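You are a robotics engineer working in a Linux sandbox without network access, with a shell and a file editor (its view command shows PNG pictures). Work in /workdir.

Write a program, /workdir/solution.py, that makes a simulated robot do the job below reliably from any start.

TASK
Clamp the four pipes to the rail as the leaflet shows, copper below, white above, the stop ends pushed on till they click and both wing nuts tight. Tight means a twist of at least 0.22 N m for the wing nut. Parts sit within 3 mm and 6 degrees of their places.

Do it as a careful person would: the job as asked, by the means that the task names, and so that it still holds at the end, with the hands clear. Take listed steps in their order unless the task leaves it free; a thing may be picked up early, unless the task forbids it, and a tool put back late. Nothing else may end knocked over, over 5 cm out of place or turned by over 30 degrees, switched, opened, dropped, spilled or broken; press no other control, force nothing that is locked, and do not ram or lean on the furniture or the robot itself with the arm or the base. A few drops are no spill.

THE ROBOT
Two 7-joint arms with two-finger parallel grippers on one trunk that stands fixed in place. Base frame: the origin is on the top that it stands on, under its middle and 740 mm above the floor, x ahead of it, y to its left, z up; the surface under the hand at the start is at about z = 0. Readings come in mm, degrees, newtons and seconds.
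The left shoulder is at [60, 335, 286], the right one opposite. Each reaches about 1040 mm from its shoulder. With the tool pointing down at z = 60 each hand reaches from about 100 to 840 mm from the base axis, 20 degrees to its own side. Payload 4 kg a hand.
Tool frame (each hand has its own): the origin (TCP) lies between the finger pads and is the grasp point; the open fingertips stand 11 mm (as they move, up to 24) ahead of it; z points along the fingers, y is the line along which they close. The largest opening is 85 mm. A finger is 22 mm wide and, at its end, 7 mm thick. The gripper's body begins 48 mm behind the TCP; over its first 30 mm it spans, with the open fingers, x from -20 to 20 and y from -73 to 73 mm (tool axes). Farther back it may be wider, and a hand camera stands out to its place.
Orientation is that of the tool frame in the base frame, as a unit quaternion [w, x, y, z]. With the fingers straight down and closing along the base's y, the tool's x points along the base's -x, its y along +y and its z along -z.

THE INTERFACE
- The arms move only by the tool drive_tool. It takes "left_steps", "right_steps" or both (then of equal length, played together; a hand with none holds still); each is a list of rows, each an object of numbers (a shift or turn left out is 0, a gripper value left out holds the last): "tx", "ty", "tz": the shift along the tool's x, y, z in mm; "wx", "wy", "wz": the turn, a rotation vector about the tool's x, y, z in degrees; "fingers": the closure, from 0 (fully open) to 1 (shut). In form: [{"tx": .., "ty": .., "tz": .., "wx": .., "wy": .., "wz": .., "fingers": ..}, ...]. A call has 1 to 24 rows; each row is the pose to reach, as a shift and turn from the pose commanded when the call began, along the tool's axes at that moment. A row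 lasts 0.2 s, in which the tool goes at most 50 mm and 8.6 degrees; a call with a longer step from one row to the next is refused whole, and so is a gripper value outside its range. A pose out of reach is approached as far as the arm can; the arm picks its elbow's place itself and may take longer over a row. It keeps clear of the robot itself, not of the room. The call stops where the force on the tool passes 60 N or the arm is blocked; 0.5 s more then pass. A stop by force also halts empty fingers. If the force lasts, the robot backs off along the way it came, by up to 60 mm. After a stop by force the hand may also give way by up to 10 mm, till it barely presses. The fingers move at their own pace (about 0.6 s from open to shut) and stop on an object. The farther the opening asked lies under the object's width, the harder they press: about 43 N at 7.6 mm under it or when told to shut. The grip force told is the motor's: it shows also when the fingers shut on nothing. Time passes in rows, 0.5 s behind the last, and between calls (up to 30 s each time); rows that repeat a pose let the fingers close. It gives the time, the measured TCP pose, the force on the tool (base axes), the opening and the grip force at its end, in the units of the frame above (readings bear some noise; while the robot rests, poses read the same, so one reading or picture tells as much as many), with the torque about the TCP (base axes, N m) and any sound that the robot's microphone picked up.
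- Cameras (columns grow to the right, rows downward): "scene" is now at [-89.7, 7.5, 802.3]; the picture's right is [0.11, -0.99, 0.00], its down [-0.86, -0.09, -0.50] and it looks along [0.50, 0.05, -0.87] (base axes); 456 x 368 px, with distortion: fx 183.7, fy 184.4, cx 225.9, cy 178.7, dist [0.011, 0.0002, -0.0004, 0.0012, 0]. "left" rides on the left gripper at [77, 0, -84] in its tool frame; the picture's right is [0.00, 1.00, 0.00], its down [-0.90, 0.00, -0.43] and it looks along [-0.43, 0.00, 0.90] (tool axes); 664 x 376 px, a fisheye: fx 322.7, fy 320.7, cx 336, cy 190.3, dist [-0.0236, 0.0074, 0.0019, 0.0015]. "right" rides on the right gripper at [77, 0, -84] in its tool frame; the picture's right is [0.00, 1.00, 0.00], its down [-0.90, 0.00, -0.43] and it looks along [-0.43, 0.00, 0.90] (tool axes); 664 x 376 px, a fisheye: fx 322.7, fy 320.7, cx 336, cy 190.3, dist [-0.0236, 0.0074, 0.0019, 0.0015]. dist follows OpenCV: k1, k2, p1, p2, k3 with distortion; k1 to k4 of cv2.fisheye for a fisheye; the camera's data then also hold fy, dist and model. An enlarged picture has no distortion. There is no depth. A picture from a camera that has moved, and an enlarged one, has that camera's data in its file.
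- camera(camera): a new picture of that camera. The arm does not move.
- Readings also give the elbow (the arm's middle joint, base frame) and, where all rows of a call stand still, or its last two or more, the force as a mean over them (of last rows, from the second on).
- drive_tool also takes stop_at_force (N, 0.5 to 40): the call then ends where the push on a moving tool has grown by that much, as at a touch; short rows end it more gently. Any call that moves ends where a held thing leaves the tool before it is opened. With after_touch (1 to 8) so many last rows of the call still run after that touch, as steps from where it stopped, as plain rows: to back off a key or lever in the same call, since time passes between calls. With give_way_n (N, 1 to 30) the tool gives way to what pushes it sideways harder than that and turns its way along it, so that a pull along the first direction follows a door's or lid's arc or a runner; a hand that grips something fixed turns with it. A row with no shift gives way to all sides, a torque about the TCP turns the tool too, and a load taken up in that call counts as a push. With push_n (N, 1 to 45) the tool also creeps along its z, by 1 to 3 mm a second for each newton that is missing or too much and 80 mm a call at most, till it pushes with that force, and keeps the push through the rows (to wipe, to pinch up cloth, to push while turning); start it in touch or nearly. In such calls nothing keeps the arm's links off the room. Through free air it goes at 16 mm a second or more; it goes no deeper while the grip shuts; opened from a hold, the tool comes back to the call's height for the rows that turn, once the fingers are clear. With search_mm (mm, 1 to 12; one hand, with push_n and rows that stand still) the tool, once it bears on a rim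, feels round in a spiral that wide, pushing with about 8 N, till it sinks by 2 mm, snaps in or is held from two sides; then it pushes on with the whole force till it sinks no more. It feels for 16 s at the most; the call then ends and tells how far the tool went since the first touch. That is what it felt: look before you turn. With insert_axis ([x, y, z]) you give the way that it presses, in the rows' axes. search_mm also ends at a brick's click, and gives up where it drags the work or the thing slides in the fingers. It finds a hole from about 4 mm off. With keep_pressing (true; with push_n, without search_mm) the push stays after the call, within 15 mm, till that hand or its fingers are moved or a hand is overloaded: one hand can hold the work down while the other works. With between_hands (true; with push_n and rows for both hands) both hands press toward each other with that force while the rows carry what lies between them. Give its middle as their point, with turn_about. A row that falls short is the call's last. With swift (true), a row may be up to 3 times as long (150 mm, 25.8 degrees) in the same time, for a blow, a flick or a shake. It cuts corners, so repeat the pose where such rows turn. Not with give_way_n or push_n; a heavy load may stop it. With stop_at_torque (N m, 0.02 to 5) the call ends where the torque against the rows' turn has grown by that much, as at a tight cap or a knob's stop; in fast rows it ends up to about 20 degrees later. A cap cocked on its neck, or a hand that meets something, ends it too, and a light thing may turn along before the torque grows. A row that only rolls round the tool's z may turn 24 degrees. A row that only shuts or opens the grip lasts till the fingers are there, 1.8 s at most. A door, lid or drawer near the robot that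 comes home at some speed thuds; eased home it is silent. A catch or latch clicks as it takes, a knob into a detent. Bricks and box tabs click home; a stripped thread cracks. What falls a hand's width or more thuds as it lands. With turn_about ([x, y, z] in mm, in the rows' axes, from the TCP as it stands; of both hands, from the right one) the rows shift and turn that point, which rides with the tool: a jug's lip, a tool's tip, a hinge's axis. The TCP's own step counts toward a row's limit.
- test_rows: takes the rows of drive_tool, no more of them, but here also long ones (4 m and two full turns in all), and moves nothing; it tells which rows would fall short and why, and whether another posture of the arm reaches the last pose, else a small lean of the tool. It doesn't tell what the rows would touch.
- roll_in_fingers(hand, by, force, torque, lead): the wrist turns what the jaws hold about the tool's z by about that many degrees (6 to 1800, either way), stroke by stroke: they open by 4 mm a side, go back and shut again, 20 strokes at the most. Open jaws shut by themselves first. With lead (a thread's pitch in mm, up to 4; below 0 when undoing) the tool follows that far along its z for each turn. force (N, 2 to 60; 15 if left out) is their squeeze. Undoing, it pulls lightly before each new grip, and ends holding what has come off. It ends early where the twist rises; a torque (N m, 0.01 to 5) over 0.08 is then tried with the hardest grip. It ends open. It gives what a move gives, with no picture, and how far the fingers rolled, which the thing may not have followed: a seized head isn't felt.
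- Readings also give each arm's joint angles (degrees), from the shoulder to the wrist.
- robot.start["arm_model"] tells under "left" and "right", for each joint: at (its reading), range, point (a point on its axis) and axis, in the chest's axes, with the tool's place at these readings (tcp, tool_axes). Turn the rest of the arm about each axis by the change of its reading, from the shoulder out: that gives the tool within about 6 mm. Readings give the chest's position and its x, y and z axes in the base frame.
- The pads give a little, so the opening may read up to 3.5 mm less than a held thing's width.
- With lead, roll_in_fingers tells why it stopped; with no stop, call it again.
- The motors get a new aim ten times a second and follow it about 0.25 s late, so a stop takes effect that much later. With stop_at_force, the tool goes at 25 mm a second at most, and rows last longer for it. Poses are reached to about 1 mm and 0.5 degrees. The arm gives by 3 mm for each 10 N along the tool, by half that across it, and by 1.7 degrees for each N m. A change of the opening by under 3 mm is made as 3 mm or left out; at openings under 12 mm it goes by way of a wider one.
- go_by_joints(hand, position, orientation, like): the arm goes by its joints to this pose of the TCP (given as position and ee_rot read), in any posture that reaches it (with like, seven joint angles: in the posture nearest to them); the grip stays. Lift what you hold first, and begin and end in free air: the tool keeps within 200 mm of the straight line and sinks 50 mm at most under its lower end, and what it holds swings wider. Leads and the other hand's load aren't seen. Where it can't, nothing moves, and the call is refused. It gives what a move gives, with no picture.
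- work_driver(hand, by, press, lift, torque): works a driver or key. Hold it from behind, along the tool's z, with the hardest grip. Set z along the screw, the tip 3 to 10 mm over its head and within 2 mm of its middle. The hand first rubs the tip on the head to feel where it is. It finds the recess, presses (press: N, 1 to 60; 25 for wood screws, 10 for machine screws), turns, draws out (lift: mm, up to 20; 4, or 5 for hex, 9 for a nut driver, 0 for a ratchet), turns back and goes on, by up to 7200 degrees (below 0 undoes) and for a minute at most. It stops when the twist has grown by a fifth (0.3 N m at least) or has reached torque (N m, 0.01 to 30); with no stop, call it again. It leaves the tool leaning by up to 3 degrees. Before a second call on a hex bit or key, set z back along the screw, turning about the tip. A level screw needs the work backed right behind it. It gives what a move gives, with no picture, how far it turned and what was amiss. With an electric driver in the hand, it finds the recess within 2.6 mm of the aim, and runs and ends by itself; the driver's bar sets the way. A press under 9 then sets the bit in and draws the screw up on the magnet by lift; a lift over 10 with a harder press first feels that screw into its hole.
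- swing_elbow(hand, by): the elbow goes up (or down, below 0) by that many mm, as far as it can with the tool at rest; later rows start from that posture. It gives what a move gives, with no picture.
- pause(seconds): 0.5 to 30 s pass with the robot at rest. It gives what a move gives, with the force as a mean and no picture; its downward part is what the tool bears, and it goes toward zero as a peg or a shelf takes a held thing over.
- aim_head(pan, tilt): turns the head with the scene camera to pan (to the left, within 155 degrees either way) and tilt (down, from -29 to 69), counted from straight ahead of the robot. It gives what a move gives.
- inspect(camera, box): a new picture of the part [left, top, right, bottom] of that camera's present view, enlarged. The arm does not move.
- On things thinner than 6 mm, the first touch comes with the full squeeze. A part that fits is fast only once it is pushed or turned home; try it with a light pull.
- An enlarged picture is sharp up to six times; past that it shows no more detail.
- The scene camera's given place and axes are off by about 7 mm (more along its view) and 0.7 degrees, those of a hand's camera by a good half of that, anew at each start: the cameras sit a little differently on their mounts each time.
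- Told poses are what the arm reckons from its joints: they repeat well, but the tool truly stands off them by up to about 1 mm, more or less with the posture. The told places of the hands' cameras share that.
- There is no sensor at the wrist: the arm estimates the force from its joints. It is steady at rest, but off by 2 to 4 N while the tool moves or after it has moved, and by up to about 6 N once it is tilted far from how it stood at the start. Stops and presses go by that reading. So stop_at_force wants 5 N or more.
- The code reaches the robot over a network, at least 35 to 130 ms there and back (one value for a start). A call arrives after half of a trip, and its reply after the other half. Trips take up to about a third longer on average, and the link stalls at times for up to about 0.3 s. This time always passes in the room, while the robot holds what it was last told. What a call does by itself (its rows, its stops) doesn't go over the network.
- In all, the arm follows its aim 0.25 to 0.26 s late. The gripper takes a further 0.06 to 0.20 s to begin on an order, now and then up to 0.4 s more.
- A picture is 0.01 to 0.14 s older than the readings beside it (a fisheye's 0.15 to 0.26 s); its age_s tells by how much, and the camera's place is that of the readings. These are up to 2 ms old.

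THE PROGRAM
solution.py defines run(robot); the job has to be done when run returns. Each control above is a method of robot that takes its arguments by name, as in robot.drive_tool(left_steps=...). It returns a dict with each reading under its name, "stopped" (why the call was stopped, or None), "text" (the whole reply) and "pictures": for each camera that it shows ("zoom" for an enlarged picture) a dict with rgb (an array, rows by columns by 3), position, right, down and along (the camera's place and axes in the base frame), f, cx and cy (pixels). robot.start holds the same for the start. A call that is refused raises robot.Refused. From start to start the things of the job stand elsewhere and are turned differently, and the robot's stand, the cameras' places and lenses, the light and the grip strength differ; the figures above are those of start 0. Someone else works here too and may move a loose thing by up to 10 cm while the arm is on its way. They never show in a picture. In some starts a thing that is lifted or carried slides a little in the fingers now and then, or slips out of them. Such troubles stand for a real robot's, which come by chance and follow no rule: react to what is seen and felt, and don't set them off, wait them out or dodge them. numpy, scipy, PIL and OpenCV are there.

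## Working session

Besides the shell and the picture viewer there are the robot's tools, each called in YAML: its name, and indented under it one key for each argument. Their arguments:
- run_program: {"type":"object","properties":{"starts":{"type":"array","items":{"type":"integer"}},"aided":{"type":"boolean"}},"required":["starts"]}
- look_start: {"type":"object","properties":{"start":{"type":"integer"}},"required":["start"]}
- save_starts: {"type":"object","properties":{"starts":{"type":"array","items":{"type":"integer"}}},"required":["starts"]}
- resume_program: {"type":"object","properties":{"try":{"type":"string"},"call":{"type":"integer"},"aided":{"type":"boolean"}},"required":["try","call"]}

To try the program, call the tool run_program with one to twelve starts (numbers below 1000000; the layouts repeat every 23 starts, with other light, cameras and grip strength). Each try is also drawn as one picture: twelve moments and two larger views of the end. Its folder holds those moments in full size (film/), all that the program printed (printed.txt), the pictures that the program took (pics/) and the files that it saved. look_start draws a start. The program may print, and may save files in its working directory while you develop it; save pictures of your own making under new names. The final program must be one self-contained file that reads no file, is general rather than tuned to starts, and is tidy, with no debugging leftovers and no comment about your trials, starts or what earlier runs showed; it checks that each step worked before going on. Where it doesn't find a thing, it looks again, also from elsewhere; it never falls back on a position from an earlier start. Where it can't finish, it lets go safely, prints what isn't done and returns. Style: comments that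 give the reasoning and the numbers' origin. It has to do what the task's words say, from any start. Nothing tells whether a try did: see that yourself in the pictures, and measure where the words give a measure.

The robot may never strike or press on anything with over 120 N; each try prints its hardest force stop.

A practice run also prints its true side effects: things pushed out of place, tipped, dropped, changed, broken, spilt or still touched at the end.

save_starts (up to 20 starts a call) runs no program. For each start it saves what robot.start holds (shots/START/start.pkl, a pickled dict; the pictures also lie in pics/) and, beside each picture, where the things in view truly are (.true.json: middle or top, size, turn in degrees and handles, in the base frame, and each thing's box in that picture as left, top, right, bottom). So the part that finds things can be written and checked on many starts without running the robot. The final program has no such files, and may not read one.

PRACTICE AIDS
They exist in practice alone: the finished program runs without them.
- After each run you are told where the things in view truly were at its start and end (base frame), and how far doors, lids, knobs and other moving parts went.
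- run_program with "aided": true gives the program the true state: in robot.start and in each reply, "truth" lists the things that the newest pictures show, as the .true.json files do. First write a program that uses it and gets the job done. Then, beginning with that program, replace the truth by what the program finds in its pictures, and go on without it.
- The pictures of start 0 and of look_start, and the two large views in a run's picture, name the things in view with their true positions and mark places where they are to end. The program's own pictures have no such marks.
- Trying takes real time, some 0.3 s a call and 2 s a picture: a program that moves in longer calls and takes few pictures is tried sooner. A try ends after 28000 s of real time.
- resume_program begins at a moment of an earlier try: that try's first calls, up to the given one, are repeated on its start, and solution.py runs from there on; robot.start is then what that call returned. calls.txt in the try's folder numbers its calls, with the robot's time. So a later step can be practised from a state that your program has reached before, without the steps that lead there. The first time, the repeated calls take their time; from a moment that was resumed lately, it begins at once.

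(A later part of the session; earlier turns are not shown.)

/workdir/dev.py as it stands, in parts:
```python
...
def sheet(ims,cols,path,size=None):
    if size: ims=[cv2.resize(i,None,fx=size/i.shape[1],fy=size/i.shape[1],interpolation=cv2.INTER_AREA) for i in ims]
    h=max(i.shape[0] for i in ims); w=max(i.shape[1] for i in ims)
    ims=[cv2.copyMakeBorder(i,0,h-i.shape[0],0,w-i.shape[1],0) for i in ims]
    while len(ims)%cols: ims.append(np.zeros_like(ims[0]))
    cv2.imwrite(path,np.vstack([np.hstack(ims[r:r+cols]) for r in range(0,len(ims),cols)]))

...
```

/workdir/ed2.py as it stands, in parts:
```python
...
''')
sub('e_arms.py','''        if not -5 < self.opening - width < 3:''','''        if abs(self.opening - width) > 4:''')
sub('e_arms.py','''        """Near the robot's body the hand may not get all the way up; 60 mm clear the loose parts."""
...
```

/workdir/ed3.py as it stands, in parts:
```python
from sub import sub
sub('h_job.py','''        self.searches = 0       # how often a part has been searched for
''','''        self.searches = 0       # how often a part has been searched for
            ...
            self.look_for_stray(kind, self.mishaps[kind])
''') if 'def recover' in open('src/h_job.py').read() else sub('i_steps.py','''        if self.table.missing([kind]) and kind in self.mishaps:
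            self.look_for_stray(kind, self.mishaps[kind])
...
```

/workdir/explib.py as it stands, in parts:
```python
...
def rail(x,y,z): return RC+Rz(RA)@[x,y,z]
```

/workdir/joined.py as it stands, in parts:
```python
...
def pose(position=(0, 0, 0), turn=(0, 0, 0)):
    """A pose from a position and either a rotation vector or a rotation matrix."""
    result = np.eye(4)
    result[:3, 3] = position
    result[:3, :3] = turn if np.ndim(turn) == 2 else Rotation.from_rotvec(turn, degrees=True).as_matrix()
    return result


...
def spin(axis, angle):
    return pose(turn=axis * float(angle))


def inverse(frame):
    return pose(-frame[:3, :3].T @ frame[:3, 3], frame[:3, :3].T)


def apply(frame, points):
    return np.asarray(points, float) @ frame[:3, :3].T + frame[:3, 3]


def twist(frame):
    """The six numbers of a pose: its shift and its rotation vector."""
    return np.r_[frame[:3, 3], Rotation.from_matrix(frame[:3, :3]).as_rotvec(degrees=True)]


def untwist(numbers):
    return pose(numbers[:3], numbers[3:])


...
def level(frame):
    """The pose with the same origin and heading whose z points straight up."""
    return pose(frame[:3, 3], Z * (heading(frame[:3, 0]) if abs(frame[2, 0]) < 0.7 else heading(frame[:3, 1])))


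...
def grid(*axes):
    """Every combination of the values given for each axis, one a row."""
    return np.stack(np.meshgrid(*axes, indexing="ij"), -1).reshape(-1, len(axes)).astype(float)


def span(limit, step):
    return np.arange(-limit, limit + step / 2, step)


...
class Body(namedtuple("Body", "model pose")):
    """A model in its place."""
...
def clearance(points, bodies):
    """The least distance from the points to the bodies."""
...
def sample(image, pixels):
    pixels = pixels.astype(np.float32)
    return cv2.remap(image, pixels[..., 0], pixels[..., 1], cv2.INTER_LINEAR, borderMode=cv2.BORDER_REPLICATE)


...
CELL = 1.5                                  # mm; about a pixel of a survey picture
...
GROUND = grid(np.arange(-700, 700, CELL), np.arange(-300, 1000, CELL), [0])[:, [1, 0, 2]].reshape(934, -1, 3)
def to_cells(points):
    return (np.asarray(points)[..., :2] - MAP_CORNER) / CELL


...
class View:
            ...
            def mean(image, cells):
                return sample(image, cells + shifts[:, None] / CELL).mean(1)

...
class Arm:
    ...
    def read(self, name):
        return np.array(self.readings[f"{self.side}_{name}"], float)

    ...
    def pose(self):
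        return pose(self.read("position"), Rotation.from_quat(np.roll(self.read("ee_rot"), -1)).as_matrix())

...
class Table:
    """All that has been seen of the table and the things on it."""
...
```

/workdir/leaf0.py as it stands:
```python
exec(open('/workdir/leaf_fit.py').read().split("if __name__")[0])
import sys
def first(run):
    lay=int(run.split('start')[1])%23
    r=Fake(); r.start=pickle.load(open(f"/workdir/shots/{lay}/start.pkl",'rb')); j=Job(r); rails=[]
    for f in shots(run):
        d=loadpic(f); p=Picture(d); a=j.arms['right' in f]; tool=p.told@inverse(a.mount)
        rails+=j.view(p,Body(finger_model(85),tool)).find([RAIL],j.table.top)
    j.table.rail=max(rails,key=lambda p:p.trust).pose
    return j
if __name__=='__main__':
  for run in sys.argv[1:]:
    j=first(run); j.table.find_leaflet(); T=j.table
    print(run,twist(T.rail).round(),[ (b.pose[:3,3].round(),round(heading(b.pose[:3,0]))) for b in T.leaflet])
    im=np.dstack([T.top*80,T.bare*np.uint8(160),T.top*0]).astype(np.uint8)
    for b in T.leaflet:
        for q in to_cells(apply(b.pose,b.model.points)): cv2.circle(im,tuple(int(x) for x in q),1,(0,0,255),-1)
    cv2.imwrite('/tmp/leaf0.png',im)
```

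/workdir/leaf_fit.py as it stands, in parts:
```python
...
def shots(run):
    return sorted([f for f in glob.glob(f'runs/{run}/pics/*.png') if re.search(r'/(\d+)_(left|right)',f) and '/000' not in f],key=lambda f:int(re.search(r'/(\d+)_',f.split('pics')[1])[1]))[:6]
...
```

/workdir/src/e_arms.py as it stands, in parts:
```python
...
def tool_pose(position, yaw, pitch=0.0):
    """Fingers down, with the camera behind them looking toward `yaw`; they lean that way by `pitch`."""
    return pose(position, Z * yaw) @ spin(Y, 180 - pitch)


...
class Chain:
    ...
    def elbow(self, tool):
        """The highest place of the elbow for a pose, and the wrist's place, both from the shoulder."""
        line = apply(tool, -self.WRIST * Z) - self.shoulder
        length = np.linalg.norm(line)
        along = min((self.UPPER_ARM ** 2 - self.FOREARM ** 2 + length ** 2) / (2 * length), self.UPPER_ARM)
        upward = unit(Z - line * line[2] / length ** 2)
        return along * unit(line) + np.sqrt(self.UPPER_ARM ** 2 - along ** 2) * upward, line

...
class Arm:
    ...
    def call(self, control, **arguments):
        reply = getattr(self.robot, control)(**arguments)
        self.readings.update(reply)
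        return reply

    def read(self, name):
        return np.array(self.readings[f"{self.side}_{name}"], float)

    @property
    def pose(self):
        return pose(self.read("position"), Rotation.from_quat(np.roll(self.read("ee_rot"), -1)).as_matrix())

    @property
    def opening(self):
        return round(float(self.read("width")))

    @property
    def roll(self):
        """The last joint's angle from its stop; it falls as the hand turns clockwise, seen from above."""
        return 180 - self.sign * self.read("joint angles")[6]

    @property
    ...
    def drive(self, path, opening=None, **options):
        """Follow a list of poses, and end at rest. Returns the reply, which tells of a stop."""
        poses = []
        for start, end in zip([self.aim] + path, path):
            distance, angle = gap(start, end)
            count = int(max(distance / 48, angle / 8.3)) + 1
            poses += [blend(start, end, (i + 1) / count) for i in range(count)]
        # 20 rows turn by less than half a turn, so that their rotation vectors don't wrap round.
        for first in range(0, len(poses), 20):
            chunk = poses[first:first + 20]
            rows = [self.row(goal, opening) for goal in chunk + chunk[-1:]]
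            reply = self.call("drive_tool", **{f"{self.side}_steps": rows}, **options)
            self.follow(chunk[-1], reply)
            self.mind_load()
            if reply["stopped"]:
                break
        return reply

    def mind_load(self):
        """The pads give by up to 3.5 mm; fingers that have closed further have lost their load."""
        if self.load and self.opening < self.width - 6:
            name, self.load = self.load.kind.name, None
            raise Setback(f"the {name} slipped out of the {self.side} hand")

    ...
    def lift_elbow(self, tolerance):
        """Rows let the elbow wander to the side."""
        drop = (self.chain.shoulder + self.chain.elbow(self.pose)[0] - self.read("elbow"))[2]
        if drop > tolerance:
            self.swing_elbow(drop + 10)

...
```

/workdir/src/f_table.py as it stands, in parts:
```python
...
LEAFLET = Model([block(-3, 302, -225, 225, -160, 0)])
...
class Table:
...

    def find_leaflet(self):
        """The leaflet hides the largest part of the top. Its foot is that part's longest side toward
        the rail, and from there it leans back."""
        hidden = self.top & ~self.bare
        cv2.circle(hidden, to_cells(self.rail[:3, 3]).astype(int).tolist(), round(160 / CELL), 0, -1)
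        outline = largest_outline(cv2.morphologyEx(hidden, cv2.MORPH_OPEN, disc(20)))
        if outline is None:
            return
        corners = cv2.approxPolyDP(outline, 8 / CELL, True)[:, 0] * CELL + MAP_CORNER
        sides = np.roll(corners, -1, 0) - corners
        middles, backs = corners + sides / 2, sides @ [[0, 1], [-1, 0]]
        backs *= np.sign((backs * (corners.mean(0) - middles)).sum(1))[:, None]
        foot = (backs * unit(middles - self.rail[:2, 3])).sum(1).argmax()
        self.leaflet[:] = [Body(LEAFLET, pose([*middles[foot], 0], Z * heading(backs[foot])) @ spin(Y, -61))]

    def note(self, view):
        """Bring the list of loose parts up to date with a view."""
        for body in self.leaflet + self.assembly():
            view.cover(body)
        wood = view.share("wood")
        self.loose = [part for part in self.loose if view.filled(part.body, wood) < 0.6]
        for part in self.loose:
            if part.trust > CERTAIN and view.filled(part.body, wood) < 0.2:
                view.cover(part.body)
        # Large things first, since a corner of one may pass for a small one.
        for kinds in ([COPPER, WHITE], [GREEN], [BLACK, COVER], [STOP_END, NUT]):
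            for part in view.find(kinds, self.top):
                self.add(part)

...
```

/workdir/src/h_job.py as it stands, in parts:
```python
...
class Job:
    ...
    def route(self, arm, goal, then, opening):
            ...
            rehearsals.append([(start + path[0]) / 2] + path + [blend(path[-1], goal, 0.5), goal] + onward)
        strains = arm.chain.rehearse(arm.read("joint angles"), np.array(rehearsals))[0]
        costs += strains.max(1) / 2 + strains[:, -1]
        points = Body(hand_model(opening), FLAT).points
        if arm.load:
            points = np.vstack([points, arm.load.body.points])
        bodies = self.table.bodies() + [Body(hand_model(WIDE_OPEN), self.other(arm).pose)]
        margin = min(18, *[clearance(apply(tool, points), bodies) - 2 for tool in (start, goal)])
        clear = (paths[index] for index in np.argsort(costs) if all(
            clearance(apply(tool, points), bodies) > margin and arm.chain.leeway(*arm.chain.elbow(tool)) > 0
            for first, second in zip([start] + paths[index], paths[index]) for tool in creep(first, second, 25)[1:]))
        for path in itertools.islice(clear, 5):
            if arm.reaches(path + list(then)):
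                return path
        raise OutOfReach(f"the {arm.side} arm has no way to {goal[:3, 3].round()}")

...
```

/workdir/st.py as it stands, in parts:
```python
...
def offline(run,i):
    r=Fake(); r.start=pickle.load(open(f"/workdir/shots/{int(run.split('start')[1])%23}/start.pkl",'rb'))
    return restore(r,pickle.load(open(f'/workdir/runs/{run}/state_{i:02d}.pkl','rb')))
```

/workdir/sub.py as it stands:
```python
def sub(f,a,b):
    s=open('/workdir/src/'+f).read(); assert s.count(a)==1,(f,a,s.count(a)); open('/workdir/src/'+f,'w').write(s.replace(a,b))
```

```bash
cd /workdir && for r in runs/046_*; do echo == $r; grep -c LW $r/printed.txt; grep 'LW\|SETBACK\|!!' $r/printed.txt | grep -v snap | head -24; done
```

```text
== runs/046_start124
0
[240 415s] SETBACK the right hand closed to 0 mm instead of 30
== runs/046_start125
6
[578 931s] SETBACK the right hand closed to 0 mm instead of 30
   !! 621 drive_tool None stopped in row 3 (right hand): the held thing left the tool; the commanded pose is now the measured one
[621 1000s] SETBACK the cover slipped out of the right hand
   LW 774 drive_tool 6.5 [ 426. -513.  384.] [ 252. -274.  656.]
   LW 775 drive_tool 6.5 [ 426. -513.  384.] [ 253. -274.  656.]
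   LW 877 drive_tool 15.1 [ 471. -369.  366.] [ 186. -227.  674.]
   LW 878 drive_tool 15.5 [ 471. -368.  367.] [ 185. -227.  674.]
   LW 883 drive_tool 13.6 [ 474. -364.  354.] [ 185. -228.  674.]
   LW 884 drive_tool 13.8 [ 474. -364.  355.] [ 185. -228.  675.]
== runs/046_start129
22
[135 241s] SETBACK the right hand closed to 0 mm instead of 30
   LW 911 drive_tool 20.0 [ 443. -318.  461.] [ 195. -186.  658.]
   LW 912 drive_tool 20.3 [ 442. -318.  462.] [ 195. -186.  658.]
   LW 916 drive_tool 21.4 [ 440. -319.  467.] [ 197. -186.  657.]
   LW 917 drive_tool 4.3 [ 467. -305.  392.] [ 196. -186.  657.]
   LW 918 drive_tool 4.3 [ 467. -305.  392.] [ 196. -186.  657.]
   LW 919 drive_tool 9.8 [ 460. -311.  417.] [ 197. -185.  657.]
   LW 920 drive_tool 10.8 [ 458. -311.  421.] [ 196. -185.  657.]
   LW 921 drive_tool 11.7 [ 457. -312.  425.] [ 197. -185.  657.]
   LW 922 drive_tool 11.7 [ 457. -313.  425.] [ 196. -185.  657.]
   LW 923 drive_tool 12.6 [ 455. -313.  429.] [ 197. -185.  657.]
   LW 924 drive_tool 13.7 [ 454. -314.  434.] [ 197. -185.  656.]
   LW 925 drive_tool 13.8 [ 454. -315.  434.] [ 197. -185.  657.]
   LW 926 drive_tool 14.9 [ 452. -315.  439.] [ 197. -185.  657.]
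   LW 927 drive_tool 15.9 [ 450. -316.  443.] [ 197. -185.  657.]
   LW 928 drive_tool 15.9 [ 450. -316.  443.] [ 197. -185.  657.]
   LW 929 drive_tool 17.1 [ 448. -317.  448.] [ 197. -185.  657.]
   LW 930 drive_tool 17.9 [ 447. -317.  452.] [ 197. -185.  656.]
   LW 931 drive_tool 18.0 [ 446. -316.  452.] [ 197. -185.  657.]
   LW 932 drive_tool 19.1 [ 444. -316.  457.] [ 196. -185.  657.]
   LW 933 drive_tool 20.0 [ 443. -317.  461.] [ 197. -185.  657.]
   LW 934 drive_tool 21.2 [ 440. -317.  466.] [ 197. -184.  656.]
   LW 935 drive_tool 21.2 [ 440. -316.  466.] [ 197. -184.  656.]
== runs/046_start133
12
   !! 592 drive_tool None stopped in row 4 (right hand): the held thing left the tool; the commanded pose is now the measured one
[592 995s] SETBACK the cover slipped out of the right hand
   LW 718 drive_tool 18.1 [ 403. -522.  437.] [ 204. -279.  678.]
   LW 719 drive_tool 18.1 [ 403. -522.  437.] [ 205. -279.  678.]
   LW 722 drive_tool 20.0 [ 397. -523.  449.] [ 204. -279.  678.]
   LW 723 drive_tool 7.9 [ 433. -510.  361.] [ 203. -280.  678.]
   LW 724 drive_tool 8.1 [ 433. -510.  362.] [ 203. -280.  678.]
   LW 728 drive_tool 17.7 [ 404. -521.  434.] [ 205. -278.  677.]
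   LW 729 drive_tool 7.2 [ 438. -504.  348.] [ 202. -280.  678.]
   LW 730 drive_tool 7.2 [ 438. -505.  349.] [ 202. -280.  679.]
   LW 731 drive_tool 19.4 [ 397. -524.  446.] [ 203. -280.  678.]
   LW 732 drive_tool 20.1 [ 396. -524.  450.] [ 204. -280.  678.]
   LW 733 drive_tool 20.5 [ 395. -524.  452.] [ 203. -280.  678.]
   LW 734 drive_tool 20.7 [ 394. -524.  453.] [ 203. -280.  678.]
== runs/046_start135
0
== runs/046_start143
8
[100 183s] SETBACK the right hand closed to 0 mm instead of 30
   LW 434 drive_tool 21.9 [ 456. -401.  409.] [ 454. -413.  409.]
   LW 435 drive_tool 13.1 [ 463. -402.  385.] [ 460. -415.  386.]
   LW 436 drive_tool 13.1 [ 463. -402.  385.] [ 460. -415.  386.]
[442 774s] SETBACK the right arm has no way to [ 418. -114.  169.]
   LW 445 drive_tool 18.7 [ 456. -420.  396.] [ 456. -416.  398.]
[707 1224s] SETBACK the right hand closed to 20 mm instead of 42
   LW 924 drive_tool 15.0 [ 467. -353.  392.] [ 213. -203.  657.]
   LW 925 drive_tool 15.0 [ 467. -353.  392.] [ 213. -203.  657.]
   LW 930 drive_tool 8.8 [ 471. -348.  374.] [ 213. -202.  657.]
   LW 931 drive_tool 8.8 [ 471. -348.  374.] [ 213. -202.  657.]
== runs/046_start144
4
   !! 334 drive_tool None stopped in row 4 (right hand): the held thing left the tool; the commanded pose is now the measured one
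[334 602s] SETBACK the black clamp slipped out of the right hand
   LW 785 drive_tool 21.9 [ 419. -515.  404.] [ 250. -274.  657.]
   LW 786 drive_tool 21.9 [ 419. -515.  404.] [ 250. -275.  657.]
   LW 820 drive_tool 19.5 [ 425. -514.  386.] [ 251. -275.  657.]
   LW 821 drive_tool 19.5 [ 425. -514.  386.] [ 251. -275.  657.]
```

```bash
cd /workdir && python - <<'E'
from sub import sub
s=open('src/f_table.py').read()
a=s.index('    def find_leaflet(self):'); b=s.index('    def note(self, view):')
new='''    def find_leaflet(self):
        """The leaflet's foot is a line with wood before it and past its ends, and none to be seen behind it,
        where the sheet leans back. A rough search for that pattern leads a fine one."""
        bare, hidden = np.float32(self.bare), np.float32(self.top & ~self.bare)
        pattern = [(bare, grid([-16, -4], span(200, 25))), (bare, grid([6, 20], [-228, -214, 214, 228])),
                   (hidden, grid([4, 16, 90], span(206, 25.75)))]
        spots, yaws = GROUND[::12, ::12, :2].reshape(-1, 2), np.arange(0, 360, 5)
        for _ in range(2):
            scores = [sum(sample(image, to_cells(spots[:, None] + points @ spin(Z, yaw)[:2, :2].T)).mean(1)
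                          for image, points in pattern) for yaw in yaws]
            best = np.unravel_index(np.argmax(scores), np.shape(scores))
            foot = pose([*spots[best[1]], 0], Z * yaws[best[0]])
            spots, yaws = spots[best[1]] + grid(span(24, 2), span(24, 2)), yaws[best[0]] + span(5, 0.5)
        log("leaflet", np.max(scores), twist(foot))
        if np.max(scores) > 2:
            self.leaflet[:] = [Body(LEAFLET, foot @ spin(Y, -61))]

'''
open('src/f_table.py','w').write(s[:a]+new+s[b:])
E
cat > leaf1.py <<'E'
exec(open('/workdir/leaf0.py').read().split("\nif __name__")[0])
import time
LOGS=[]
def log(*a,**k): LOGS.append(a)
runs=sorted(d[5:] for d in glob.glob('runs/04[3-6]*_start*') if len(shots(d[5:]))==6)
lay={int(r.split('start')[1])%23:r for r in list(best.values())+runs}
for l,run in sorted(lay.items()):
    j=first(run); t=time.time(); j.table.find_leaflet(); t=time.time()-t; a=LOGS[-1]
    k=offline(best[l],0); old=level(k.table.leaflet[0].pose@spin(Y,61)); k.table.find_leaflet(); b=LOGS[-1]
    print(l,run,'first %.2f'%a[1],twist(inverse(old)@untwist(a[2]))[[0,1,5]].round(1),'second %.2f'%b[1],twist(inverse(old)@untwist(b[2]))[[0,1,5]].round(1),'%.1fs'%t,flush=True)
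E
python leaf1.py
```

```text
0 044_start115 first 2.98 [-10.1  -6.6   1.2] second 2.99 [-3.9 -5.2  0.2] 1.0s
1 044_start116 first 2.77 [-1.1 -6.6  1.9] second 2.96 [-2.  -2.3  0.9] 1.2s
2 044_start117 first 2.99 [4.4 2.4 0.4] second 2.94 [-2.2  5.1 -0.1] 1.2s
3 044_start118 first 2.67 [-334.7 -363.    -6.5] second 2.94 [-2.5 -5.   0. ] 1.2s
4 044_start119 first 2.83 [ 0.6 -2.3  0.4] second 2.86 [ 0.6 -2.3  0.4] 1.2s
5 046_start143 first 2.65 [ -1.8 -58.6   4.6] second 3.00 [-1.4 -8.9  0.6] 1.1s
6 046_start144 first 2.98 [ 1.5 -2.3  0. ] second 2.90 [-2.9 -3.2  0.5] 1.3s
7 043_start53 first 2.63 [-317.  -241.7  -14.1] second 2.87 [-2.5 -0.7 -0.1] 1.5s
8 043_start54 first 2.68 [ 2.9 11.6  0.7] second 2.76 [-0.6  6.3  0.7] 1.1s
9 046_start124 first 2.78 [-2.3 -7.1 -0.4] second 2.88 [ -2.5 -14.3   1.1] 1.2s
10 046_start125 first 2.88 [-1.5 -3.9 -0.2] second 3.00 [-1.5 -3.9 -0.2] 1.3s
11 035_start11 first 2.63 [-213.8 -215.4  164.2] second 2.84 [-0.7 -3.8  0.2] 1.3s
12 035_start12 first 2.76 [-5.7 -6.5  1.9] second 2.88 [-1.3 -5.5 -0.1] 1.1s
13 035_start13 first 2.80 [-9.  19.1 -1.1] second 2.88 [-2.3 -7.3 -0.1] 1.1s
14 046_start129 first 2.98 [ 1.2 -6.8  0.8] second 2.97 [-3.1 -8.   0.3] 1.1s
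15 043_start15 first 2.87 [ -7.6 -13.8   0.4] second 2.98 [-3.4 -5.9  0.4] 1.2s
16 035_start16 first 2.84 [-4.1 -2.5  1.5] second 2.88 [-1.5 -5.6 -0.5] 1.2s
17 043_start63 first 2.59 [-312.6 -373.7   -4.6] second 2.59 [-315.7 -376.2   -5.6] 1.1s
18 046_start133 first 2.85 [-0.5  0.6  1.8] second 2.63 [-262.7 -303.4   -2.7] 1.1s
19 043_start42 first 2.79 [-3.6 -4.1  0.5] second 2.94 [-3.2 -8.5  1. ] 1.2s
20 046_start135 first 2.96 [ 1.9 -3.8  1.3] second 3.00 [-0.3 -7.7  0.3] 1.2s
21 043_start67 first 2.90 [-8.9 22.5 -0.7] second 2.88 [-2.1 -6.4 -0.2] 1.1s
22 038_start22 first 2.89 [ -0.3 -23.7   2.8] second 3.00 [ -0.3 -23.7   0.3] 1.1s
```

```bash
cd /workdir && cat > leaf2.py <<'E'
exec(open('/workdir/leaf0.py').read().split("\nif __name__")[0])
runs=sorted(d[5:] for d in glob.glob('runs/04[3-6]*_start*') if len(shots(d[5:]))==6)
lay={int(r.split('start')[1])%23:r for r in list(best.values())+runs}
M={}
for l,run in sorted(lay.items()):
    j=first(run); k=offline(best[l],0); old=level(k.table.leaflet[0].pose@spin(Y,61))
    M[l]=dict(old=old,rail=j.table.rail,maps=[(np.packbits(t.bare),np.packbits(t.top)) for t in (j.table,k.table)])
pickle.dump(M,open('leafmaps.pkl','wb'))
E
python leaf2.py; cat > leaf3.py <<'E'
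exec(open('/workdir/dev.py').read())
M=pickle.load(open('leafmaps.pkl','rb'))
def tab(l,i):
    T=Table(); b,t=M[l]['maps'][i]; T.bare=np.unpackbits(b)[:T.bare.size].reshape(T.bare.shape)>0; T.top=np.unpackbits(t)[:T.bare.size].reshape(T.bare.shape); T.rail=M[l]['rail']; return T
LOGS=[]
def log(*a,**k): LOGS.append(a)
if __name__=='__main__':
  ims=[]
  for l,i in ((3,0),(7,0),(11,0),(17,0),(17,1),(18,1),(5,0),(22,1)):
    T=tab(l,i); T.find_leaflet(); im=np.dstack([T.top*120,T.bare*np.uint8(160),T.top*0]).astype(np.uint8)
    for f,c in ((M[l]['old'],(255,255,255)),(untwist(LOGS[-1][2]),(0,0,255))):
        cv2.polylines(im,[to_cells(apply(f,[(0,-210,0),(0,210,0),(90,210,0),(90,-210,0)])).astype(np.int32)],True,c,2)
    ims.append(im)
  sheet(ims,4,'/tmp/leaf0.png',450)
E
python leaf3.py
```

```text
(no output)
```

View /tmp/leaf0.png

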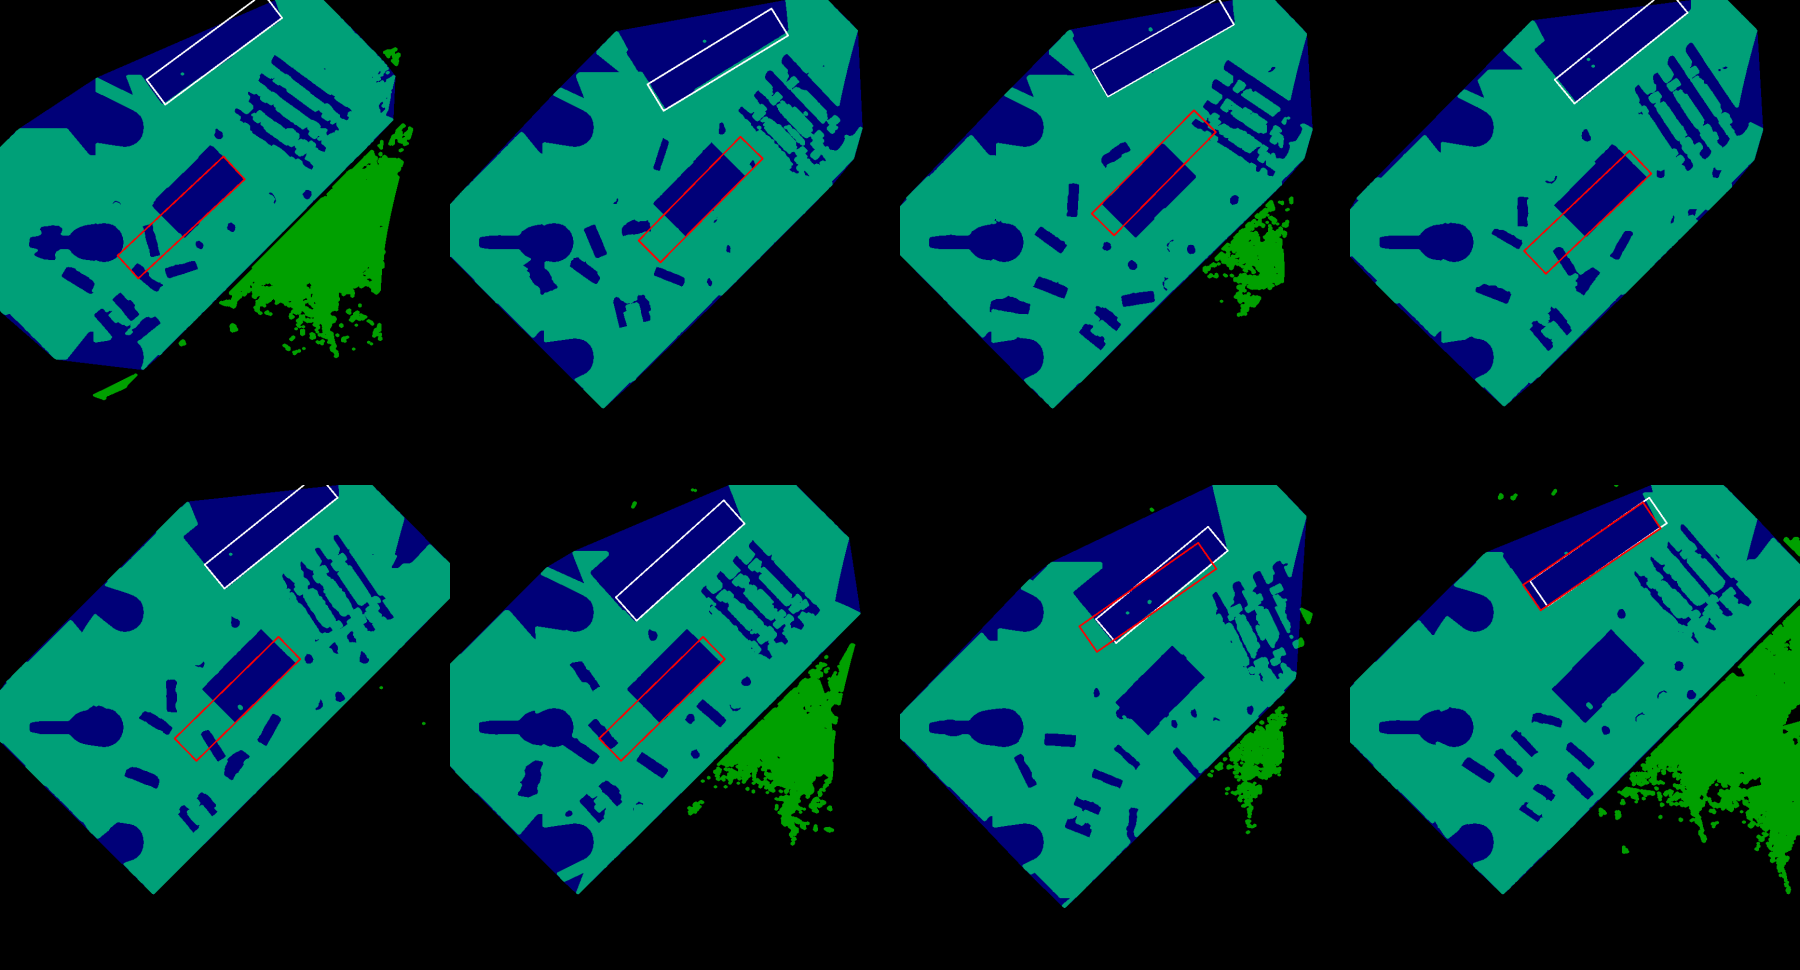

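```bash
cd /workdir && python - <<'E'
s=open('src/f_table.py').read()
a=s.index('    def find_leaflet(self):'); b=s.index('    def note(self, view):')
new='''    def find_leaflet(self):
        """The leaflet's foot is a line with wood before it and past its ends, and none to be seen behind it,
        where the sheet leans back. A rough search for that pattern leads a fine one."""
        bare, hidden = np.float32(self.bare), np.float32(self.top & ~self.bare)
        cv2.circle(hidden, to_cells(self.rail[:3, 3]).astype(int).tolist(), round(160 / CELL), 0, -1)
        spots, yaws = GROUND[::12, ::12, :2].reshape(-1, 2), np.arange(0, 360, 5)
        for play in (14, 3):
            pattern = [(bare, grid([-play, -play - 12], span(200, 25))),
                       (bare / 2, grid([10, 25], [-220 - play, -210 - play, 210 + play, 220 + play])),
                       (2 * hidden, grid([play, 30, 70], np.linspace(play - 210, 210 - play, 17)))]
            scores = [sum(sample(image, to_cells(spots[:, None] + points @ spin(Z, yaw)[:2, :2].T)).mean(1)
                          for image, points in pattern) / 3.5 for yaw in yaws]
            best = np.unravel_index(np.argmax(scores), np.shape(scores))
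            foot = pose([*spots[best[1]], 0], Z * yaws[best[0]])
            spots, yaws = spots[best[1]] + grid(span(40, 2), span(40, 2)), yaws[best[0]] + span(6, 0.5)
        log("leaflet", np.max(scores), twist(foot))
        if np.max(scores) > 0.75:
            self.leaflet[:] = [Body(LEAFLET, foot @ spin(Y, -61))]

'''
open('src/f_table.py','w').write(s[:a]+new+s[b:])
E
cat > leaf4.py <<'E'
exec(open('/workdir/leaf3.py').read().split("\nif __name__")[0])
import time
for l in M:
    o=[]
    for i in (0,1):
        T=tab(l,i); t=time.time(); T.find_leaflet(); t=time.time()-t; a=LOGS[-1]; o+=['%.2f'%a[1],twist(inverse(M[l]['old'])@untwist(a[2]))[[0,1,5]].round(1)]
    print(l,*o,'%.1fs'%t,flush=True)
E
python leaf4.py
```

```text
0 0.98 [-9.  -8.3  0.7] 0.97 [-1.1 -5.9  0.2] 1.2s
1 0.94 [ 0.2 -8.2  0.9] 0.98 [-0.8 -3.8  0.4] 1.2s
2 0.99 [ 3.9  6.8 -0.1] 0.98 [ 0.5  4.6 -0.1] 1.3s
3 0.91 [ 1.5 -7.   1.5] 0.99 [-2.5 -5.   0. ] 1.3s
4 0.95 [ 2.3 -1.2 -0.1] 0.96 [-1.1 -3.4 -0.1] 1.2s
5 0.94 [5.6 4.6 0.1] 0.98 [ -0.1 -10.5   0.6] 1.2s
6 0.97 [-0.1 -3.6  1. ] 0.96 [-0.5 -6.4  0. ] 1.2s
7 0.96 [ 8.4  8.3 -0.6] 0.95 [ 0.2 -1.3  0.4] 1.3s
8 0.89 [ 6.  14.1 -0.3] 0.92 [1.  7.5 0.2] 1.3s
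9 0.98 [  0.2 -14.9   1.1] 0.96 [ -0.4 -17.7   0.6] 1.2s
10 0.96 [-0.1 -5.3  0.3] 0.98 [-0.1 -5.3  0.3] 1.2s
11 0.96 [ 0.8  1.6 -0.3] 0.96 [ 1.1 -2.9 -0.3] 1.2s
12 0.94 [-2.9 -6.8  0.9] 0.97 [-1.3 -5.5  0.4] 1.3s
13 0.92 [-5.8  2.3  0.4] 0.96 [-2.3 -7.3  0.4] 1.3s
14 0.97 [ 2.5 -8.2  0.3] 0.98 [-0.3 -8.1 -0.2] 1.2s
15 0.96 [ -6.4 -15.4   0.4] 0.98 [-0.7 -6.3 -0.1] 1.2s
16 0.94 [-5.4 -1.   1.5] 0.95 [ 0.  -4.3 -0. ] 1.1s
17 0.92 [-0.5  7.  -0.1] 0.92 [-1.1  1.4 -0.1] 1.3s
18 0.94 [ 0.8 -0.9  0.3] 0.98 [ 0.7 -3.8  0.3] 1.2s
19 0.95 [-2.6 -5.8  1. ] 0.97 [-3.2 -8.5  0.5] 1.3s
20 0.96 [ 2.5 -1.   1.8] 1.00 [-1.9 -8.8  0.3] 1.2s
21 0.95 [-5.4 -1.4 -0.2] 0.95 [-3.1  2.5  0.3] 1.3s
22 0.96 [  1.3 -22.5   1.8] 1.00 [ -0.3 -23.7   0.8] 1.4s
```

```bash
cd /workdir && grep -n "" runs/046_start129/printed.txt | sed -n '/SAVED 17/,$p' | cut -c1-190 | head -70; grep -n "" runs/046_start143/printed.txt | grep -B14 -A14 "LW 43[45]" | cut -c1-190
```

```text
284:SAVED 17 call 810 cpu 165 wall 1673
285:[814 1403s]   leeway right 19.18
286:[820 1412s] examine wing nut 0.92 [ -4.79   1.28   0.21  20.49 137.82  -1.86]
287:[820 1412s] pick right wing nut 8.99 [638.   -15.33  25.42] [-141.23  -15.01] 52 False
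288:[825 1430s]   short -0.35 [-0.2 -1.4 -1.8]
289:[828 1433s] set down 2.75 [545.    70.     8.31] [-60.  45.]
290:[831 1443s] in hand wing nut 0.9 [-0.14 -0.05  0.57  0.    3.88 -0.  ] 42
291:[833 1448s]   short -0.26 [2.7 0.9 2.6]
292:[838 1456s] examine wing nut 0.94 [-0.41  7.57  0.    0.   -0.    3.08]
293:[838 1456s] pick right wing nut 2.04 [540.74  76.27  27.19] [-145.86    0.  ] 38 True
294:[842 1463s]   short 0.31 [ 0.   1.2 -0.2]
295:[848 1468s] in hand wing nut 0.86 [-0.76 -0.16  0.82  0.    0.52  0.  ] 18
296:[852 1476s]   touch [0. 0.] 0.16 145.2 [0.4 0.5 1.6]
297:[855 1483s]   pull 143.7 143.7 [ 0.7  0.9 -5.9] [ 0.01  0.22 -0.26]
298:[861 1494s]   stroke 0.0 80.7 5.56 5.99 18 [ 0.6 -5.7 -1.8] [ 0.04  0.32 -0.19]
299:[866 1505s]   stroke 0.0 94.5 4.36 5.43 18 [ 0.3 -4.3 -0.5] [-0.19  0.28 -0.21]
300:[872 1516s]   stroke 0.0 96.9 4.06 4.83 18 [ 1.3 -4.1 -1.9] [-0.31  0.24 -0.22]
301:[878 1527s]   stroke 0.0 99.2 3.66 4.21 18 [ 1.5 -4.3 -0.2] [-0.19  0.18 -0.31]
302:[884 1539s]   stroke 0.0 99.9 2.66 3.59 18 [ 2.9 -3.9 -0.3] [-0.13  0.29 -0.19]
303:[890 1550s]   stroke 0.0 100.3 2.36 2.96 18 [ 1.  -5.5 -0.1] [ 0.1   0.03 -0.05]
304:[896 1562s]   stroke 0.0 100.2 1.46 2.34 18 [ 2.1 -3.5 -0.5] [-0.47  0.3  -0.09]
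305:[902 1573s]   stroke 0.0 100.6 1.06 1.71 18 [ 0.7 -3.1 -2.1] [-0.16  0.03 -0.17]
306:[908 1586s]   stroke 0.0 42.0 0.46 1.09 18 [ 1.3  0.6 -0.2] [ 0.01  0.27 -0.23]
307:   LW 911 drive_tool 20.0 [ 443. -318.  461.] [ 195. -186.  658.]
308:   LW 912 drive_tool 20.3 [ 442. -318.  462.] [ 195. -186.  658.]
309:[914 1599s]   stroke 0.0 32.0 -0.04 0.49 18 [-1.2 -1.  -0.8] [-0.24 -0.17 -0.2 ]
310:   LW 916 drive_tool 21.4 [ 440. -319.  467.] [ 197. -186.  657.]
311:   LW 917 drive_tool 4.3 [ 467. -305.  392.] [ 196. -186.  657.]
312:   LW 918 drive_tool 4.3 [ 467. -305.  392.] [ 196. -186.  657.]
313:   LW 919 drive_tool 9.8 [ 460. -311.  417.] [ 197. -185.  657.]
314:[919 1608s]   stroke 139.83 153.7 -0.14 0.37 17 [ 0.9 -0.4 -1.2] [-0.1   0.21 -0.13]
315:   LW 920 drive_tool 10.8 [ 458. -311.  421.] [ 196. -185.  657.]
316:[920 1609s]      135.83 [-0.21  0.07  0.12] -0.17
317:   LW 921 drive_tool 11.7 [ 457. -312.  425.] [ 197. -185.  657.]
318:[921 1610s]      131.83 [-0.01  0.34  0.09] -0.17
319:   LW 922 drive_tool 11.7 [ 457. -313.  425.] [ 196. -185.  657.]
320:[922 1611s]      127.83 [-0.27  0.14  0.02] -0.17
321:   LW 923 drive_tool 12.6 [ 455. -313.  429.] [ 197. -185.  657.]
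322:[923 1612s]      123.83 [0.02 0.16 0.02] -0.17
323:   LW 924 drive_tool 13.7 [ 454. -314.  434.] [ 197. -185.  656.]
324:[924 1613s]      119.83 [-0.18 -0.29 -0.03] -0.17
325:   LW 925 drive_tool 13.8 [ 454. -315.  434.] [ 197. -185.  657.]
326:[925 1614s]      115.83 [ 0.04 -0.1  -0.16] -0.17
327:   LW 926 drive_tool 14.9 [ 452. -315.  439.] [ 197. -185.  657.]
328:[926 1616s]      111.83 [ 0.14  0.11 -0.11] -0.17
329:   LW 927 drive_tool 15.9 [ 450. -316.  443.] [ 197. -185.  657.]
330:[927 1617s]      107.83 [ 0.08  0.23 -0.14] -0.17
331:   LW 928 drive_tool 15.9 [ 450. -316.  443.] [ 197. -185.  657.]
332:[928 1618s]      103.83 [-0.26  0.   -0.25] -0.17
333:   LW 929 drive_tool 17.1 [ 448. -317.  448.] [ 197. -185.  657.]
334:[929 1619s]      99.83 [-0.21  0.18 -0.15] -0.17
335:   LW 930 drive_tool 17.9 [ 447. -317.  452.] [ 197. -185.  656.]
336:[930 1620s]      95.83 [0.05 0.21 0.17] -0.17
337:   LW 931 drive_tool 18.0 [ 446. -316.  452.] [ 197. -185.  657.]
338:[931 1621s]      91.83 [-0.32 -0.02  0.31] -0.17
339:   LW 932 drive_tool 19.1 [ 444. -316.  457.] [ 196. -185.  657.]
340:[932 1622s]      87.83 [-0.35  0.28  0.18] -0.17
341:   LW 933 drive_tool 20.0 [ 443. -317.  461.] [ 197. -185.  657.]
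342:[933 1623s]      83.83 [-0.33  0.37  0.33] -0.17
343:   LW 934 drive_tool 21.2 [ 440. -317.  466.] [ 197. -184.  656.]
344:[934 1624s]      79.83 [-0.11  0.02  0.6 ] -0.17
345:   LW 935 drive_tool 21.2 [ 440. -316.  466.] [ 197. -184.  656.]
346:[940 1638s] DONE
148:[400 715s]   seat 0.13 [-0.3  0.2  1.6]
149:[405 719s] review black clamp 0.88 0.97 [ 0.85 -0.34 -0.4   0.4  -0.11  0.14]
150:SAVED 8 call 405 cpu 135 wall 864
151:[408 725s] examine white pipe 0.86 [-0.66 -0.26 -0.    0.   -0.   -0.03]
152:[408 725s] pick right white pipe 2.0 [ 780.79 -297.45   40.21] [-116.46  -15.  ] 42 True
153:[409 725s]   leeway right 34.19
154:[414 737s]   short -0.11 [0.  0.2 0.5]
155:[419 744s] in hand white pipe 0.95 [ 0.   -0.42 -1.31 -0.    0.58  0.  ] 22
156:[421 748s]   seat -0.26 [-0.9  0.9  0.7]
157:[426 754s] review white pipe 0.81 0.91 [-0.91 -0.55  0.    0.    0.   -0.17]
158:SAVED 9 call 426 cpu 138 wall 901
159:[429 758s] examine white pipe 0.85 [ 0.67 -0.28 -0.   -0.   -0.   -0.11]
160:[429 758s] pick right white pipe 5.35 [ 826.67 -340.42   40.45] [63.58 30.  ] 42 True
161:[430 758s]   leeway right 12.79
162:   LW 434 drive_tool 21.9 [ 456. -401.  409.] [ 454. -413.  409.]
163:   LW 435 drive_tool 13.1 [ 463. -402.  385.] [ 460. -415.  386.]
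164:[435 770s]   short 0.15 [1.  1.4 1.2]
165:   LW 436 drive_tool 13.1 [ 463. -402.  385.] [ 460. -415.  386.]
166:   ?? 438 right hand would fall short: row 1, 2, 3 (row 1: joint 4 at its end (1 is at the shoulder); short by 65.0 mm and 0.0 degrees; another posture of the arm reaches the last 
167:   ?? 439 right hand would fall short: row 1, 2, 3 (row 1: joint 4 at its end (1 is at the shoulder); short by 65.0 mm and 0.0 degrees; another posture of the arm reaches the last 
168:   ?? 440 right hand would fall short: row 1, 2 (row 1: joint 4 at its end (1 is at the shoulder); short by 65.0 mm and 0.0 degrees; another posture of the arm reaches the last pos
169:   ?? 441 right hand would fall short: row 1, 2 (row 1: joint 4 at its end (1 is at the shoulder); short by 65.0 mm and 0.0 degrees; another posture of the arm reaches the last pos
170:   ?? 442 right hand would fall short: row 1, 2 (row 1: joint 4 at its end (1 is at the shoulder); short by 65.0 mm and 0.0 degrees; another posture of the arm reaches the last pos
171:Setback: the right arm has no way to [ 418. -114.  169.].
172:[442 774s] SETBACK the right arm has no way to [ 418. -114.  169.]
173:   LW 445 drive_tool 18.7 [ 456. -420.  396.] [ 456. -416.  398.]
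174:[445 783s] set down 2.68 [405.  175.   13.3] [-240.   30.]
175:[448 788s] in hand white pipe 0.78 [-0.   -0.66 -0.52 -0.   -0.24 -0.  ] 22
176:[450 793s]   short -0.57 [0.3 0.  1.9]
177:[459 809s] review white pipe 0.25 0.15 [18.36 -0.72 -0.    0.   -0.    0.47]
```

```bash
cd /workdir && cat rs.py; cat exp.py; cat build.sh; grep "SAVED" runs/046_start129/printed.txt | tail -3;  grep "SAVED" runs/046_start133/printed.txt | tail -3
```

```text
# rs.py run step : build a solution that resumes from the saved state; prints the call number
import sys,pickle,base64,zlib,subprocess
raw=open(f'/workdir/runs/{sys.argv[1]}/state_{int(sys.argv[2]):02d}.pkl','rb').read()
s=open('/workdir/x_log.py').read().replace('STATE=None','STATE='+repr(base64.b64encode(zlib.compress(raw)).decode()))
open('/workdir/x_res.py','w').write(s); subprocess.run(['/workdir/build.sh','x_res.py']); print('call',pickle.loads(raw)['call'])
# exp.py file mode:start ... : build an experiment
import sys,pickle,numpy as np,subprocess
m={tuple(float(x) for x in np.round(pickle.load(open(f'/workdir/shots/{i.split(":")[1]}/start.pkl','rb'))['pictures']['scene']['position'],0)):i.split(':')[0] for i in sys.argv[2:]}
subprocess.run(['/workdir/build.sh','x_log.py'])
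open('/workdir/solution.py','a').write(open('/workdir/'+sys.argv[1]).read().replace('__MODES__',repr(m)))
#!/bin/sh
# build.sh [extra file appended]
cd /workdir; cat src/*.py $1 > solution.py; python -m py_compile solution.py && wc -l solution.py
SAVED 15 call 637 cpu 154 wall 1354
SAVED 16 call 700 cpu 160 wall 1474
SAVED 17 call 810 cpu 165 wall 1673
SAVED 15 call 582 cpu 125 wall 1260
SAVED 16 call 626 cpu 132 wall 1325
SAVED 17 call 735 cpu 139 wall 1518
```

```bash
cd /workdir && for r in 124 125 129 143; do echo == $r; grep -B5 -A5 "SETBACK the right hand closed" runs/046_start$r/printed.txt | cut -c1-150; done; grep -B8 "LW 774" runs/046_start125/printed.txt | cut -c1-150
```

```text
== 124
SAVED 5 call 231 cpu 84 wall 510
[234 405s] examine stop end 0.96 [-0.    0.47 -0.6  99.2   0.   -0.  ]
[234 405s] pick right stop end 6.77 [525.48 -10.05  25.3 ] [-27.26  45.  ] 50 False
[238 412s]   short 0.0 [-0.5  0.9  1.6]
Setback: the right hand closed to 0 mm instead of 30.
[240 415s] SETBACK the right hand closed to 0 mm instead of 30
[250 426s] review stop end 0.24 0.23 [-25.05  -1.56  -0.     0.    -0.     0.16]
[250 426s] review copper pipe 0.86 0.7 [-0.04 -0.39  0.    0.   -0.   -0.13]
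[253 432s] examine stop end 0.95 [  0.    -0.59  -0.06 -94.98  -0.     0.  ]
[253 432s] pick right stop end 6.78 [518.04 -83.36  25.3 ] [-213.5   45. ] 50 False
[258 444s]   short 0.4 [-0.2  0.3  0.9]
== 125
SAVED 13 call 569 cpu 135 wall 1184
[572 922s] examine green clamp half 1.0 [ 1.62  1.39  0.    0.   -0.   -0.08]
[572 922s] pick right green clamp half 1.23 [94.19 92.76 30.93] [-121.69    0.  ] 50 True
[576 929s]   short 0.67 [-1.  -1.7  1.8]
Setback: the right hand closed to 0 mm instead of 30.
[578 931s] SETBACK the right hand closed to 0 mm instead of 30
[588 941s] review green clamp half 0.21 0.0 [ 0.77 -0.13 -0.07 -0.03 -0.21  0.49]
[592 950s] examine green clamp half 1.0 [-0.69 -0.22 -0.    0.   -0.    0.13]
[592 950s] pick right green clamp half 1.86 [ 74.59 181.8   30.93] [57.8  0. ] 50 True
[597 959s]   short 0.27 [-0.1 -0.3  2.3]
[604 970s] in hand green clamp half 0.97 [-0.26 -0.21 -0.17 -0.    0.4   0.  ] 30
== 129
[129 230s] examine stop end 0.91 [  -0.     -1.1     2.32 -176.54   -0.     -0.  ]
[129 230s] pick right stop end 7.46 [ 565.45 -154.16   25.3 ] [-79. -45.] 50 False
[130 230s]   leeway right 31.38
[133 238s]   short 0.1 [-0.5 -2.8 -0.9]
Setback: the right hand closed to 0 mm instead of 30.
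[135 241s] SETBACK the right hand closed to 0 mm instead of 30
[145 253s] review copper pipe 0.19 0.0 [16.36 -0.37  0.    0.    0.   -0.25]
[148 259s] examine copper pipe 0.81 [ 3.39 -0.21 -0.   -0.   -0.   -0.14]
[148 259s] pick right copper pipe 0.97 [ 611.78 -226.19   38.19] [-146.75    0.  ] 42 True
[152 269s]   short 0.21 [ 0.4 -1.5 -0.1]
[157 276s] in hand copper pipe 0.94 [-0.   -0.28  0.91 -0.    0.11 -0.  ] 22
== 143
SAVED 0 call 91 cpu 50 wall 230
[94 173s] examine green clamp half 0.92 [ 0.11 -0.17  0.   -0.    0.    0.33]
[94 173s] pick right green clamp half 2.74 [498.93  70.88  30.93] [-132.31    0.  ] 50 True
[98 180s]   short -0.13 [ 0.3  0.2 -1.4]
Setback: the right hand closed to 0 mm instead of 30.
[100 183s] SETBACK the right hand closed to 0 mm instead of 30
[110 192s] review green clamp half 0.28 0.0 [ 0.95  2.21  0.15  0.05 -0.01 -2.18]
[113 202s] examine green clamp half 0.92 [-0.06 -0.96  0.   -0.    0.    0.03]
[113 202s] pick right green clamp half 2.75 [460.11 109.7   30.93] [-132.32    0.  ] 50 True
[117 210s]   short -0.13 [-0.1  1.   0.8]
[122 216s] in hand green clamp half 0.9 [ 0.41 -1.01 -0.74  0.   -0.22 -0.  ] 30
--
SAVED 16 call 695 cpu 193 wall 1467
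[698 1207s] examine wing nut 0.78 [ -3.31   0.     0.29   0.     1.72 -17.19]
[698 1207s] pick right wing nut 8.27 [513.33  99.79  27.49] [-238.23    0.  ] 52 False
[704 1220s]   short -0.95 [0.1 2.2 0.7]
Setback: the right hand closed to 20 mm instead of 42.
[707 1224s] SETBACK the right hand closed to 20 mm instead of 42
[717 1237s] review wing nut 0.22 0.82 [-0.03 -0.06 -1.95  0.    0.   -7.51]
[720 1239s] examine wing nut 0.92 [ 0.52  0.06 -0.26  0.39 -3.54  6.77]
[720 1239s] pick right wing nut 7.4 [606.93 -16.4   25.16] [-106.91   15.  ] 52 False
[725 1248s]   short -0.77 [-1.1  0.1  1. ]
[728 1252s] set down 3.17 [615.    0.    8.3] [-210.  -60.]
[729 1172s]   stroke 0.0 93.5 4.36 4.38 18 [-5.  -3.7  1.3] [ 0.54 -0.26  0.1 ]
[735 1182s]   stroke 0.0 109.2 3.56 3.76 18 [-2.2 -2.9  1.9] [ 0.15 -0.27  0.03]
[741 1192s]   stroke 0.0 108.4 3.16 3.13 18 [-1.8 -3.2  0.3] [ 0.19 -0.05 -0.04]
[747 1202s]   stroke 0.0 108.8 2.06 2.51 18 [ 0.7 -4.7  0.7] [0.34 0.04 0.18]
[753 1212s]   stroke 0.0 108.5 1.96 1.88 18 [-1.9 -4.7 -0.1] [ 0.28  0.   -0.01]
[759 1226s]   stroke 0.0 51.7 0.96 1.26 18 [-0.4 -1.8  0.2] [ 0.41 -0.1  -0.08]
[765 1238s]   stroke 0.0 35.9 0.36 0.64 18 [-1.8 -4.1  1.5] [ 0.37 -0.41  0.03]
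[771 1250s]   stroke 0.0 29.2 0.26 0.03 18 [-1.2 -2.1  0.2] [ 0.59 -0.17 -0.03]
   LW 774 drive_tool 6.5 [ 426. -513.  384.] [ 252. -274.  656.]
```

```bash
cd /workdir && python - <<'E'
from sub import sub
sub('e_arms.py','''    @property
    def fingers(self):''','''    @property
    def leeway(self):
        return self.chain.leeway(self.read("elbow") - self.chain.shoulder, self.chain.elbow(self.pose)[1])

    @property
    def fingers(self):''')
sub('i_steps.py','''            if reply["stopped"]:
                break
        arm.mind_load()''','''            if reply["stopped"]:
                break
            if arm.leeway < 50:     # the elbow takes a share of the turn, and sinks
                arm.lift_elbow(25)
        arm.mind_load()''')
sub('h_job.py','''        clear = (paths[index] for index in np.argsort(costs) if all(
            clearance(apply(tool, points), bodies) > margin and arm.chain.leeway(*arm.chain.elbow(tool)) > 0
''','''        leeway = min(0, arm.chain.leeway(*arm.chain.elbow(start)) - 2)
        clear = (paths[index] for index in np.argsort(costs) if all(
            clearance(apply(tool, points), bodies) > margin and arm.chain.leeway(*arm.chain.elbow(tool)) > leeway
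''')
E
cat > t_lee.py <<'E'
exec(open('/workdir/leaf_fit.py').read().split("\nif __name__")[0])
for l,run in sorted(best.items()):
    j=offline(run,0); a=j.arms[1]
    print(l,[round(float(a.chain.leeway(*a.chain.elbow(tool_pose(apply(j.table.rail,(x,0,140)),0))))) for x in (-85,85)],end='; ')
E
python t_lee.py
```

```text
0 [147, 148]; 1 [130, 132]; 2 [123, 123]; 3 [126, 126]; 4 [221, 228]; 5 [100, 100]; 6 [72, 72]; 7 [188, 191]; 8 [212, 215]; 9 [106, 106]; 10 [86, 86]; 11 [213, 213]; 12 [123, 126]; 13 [169, 173]; 14 [47, 47]; 15 [134, 135]; 16 [180, 183]; 17 [205, 208]; 18 [59, 59]; 19 [181, 181]; 20 [55, 55]; 21 [173, 176]; 22 [129, 129]; 
```

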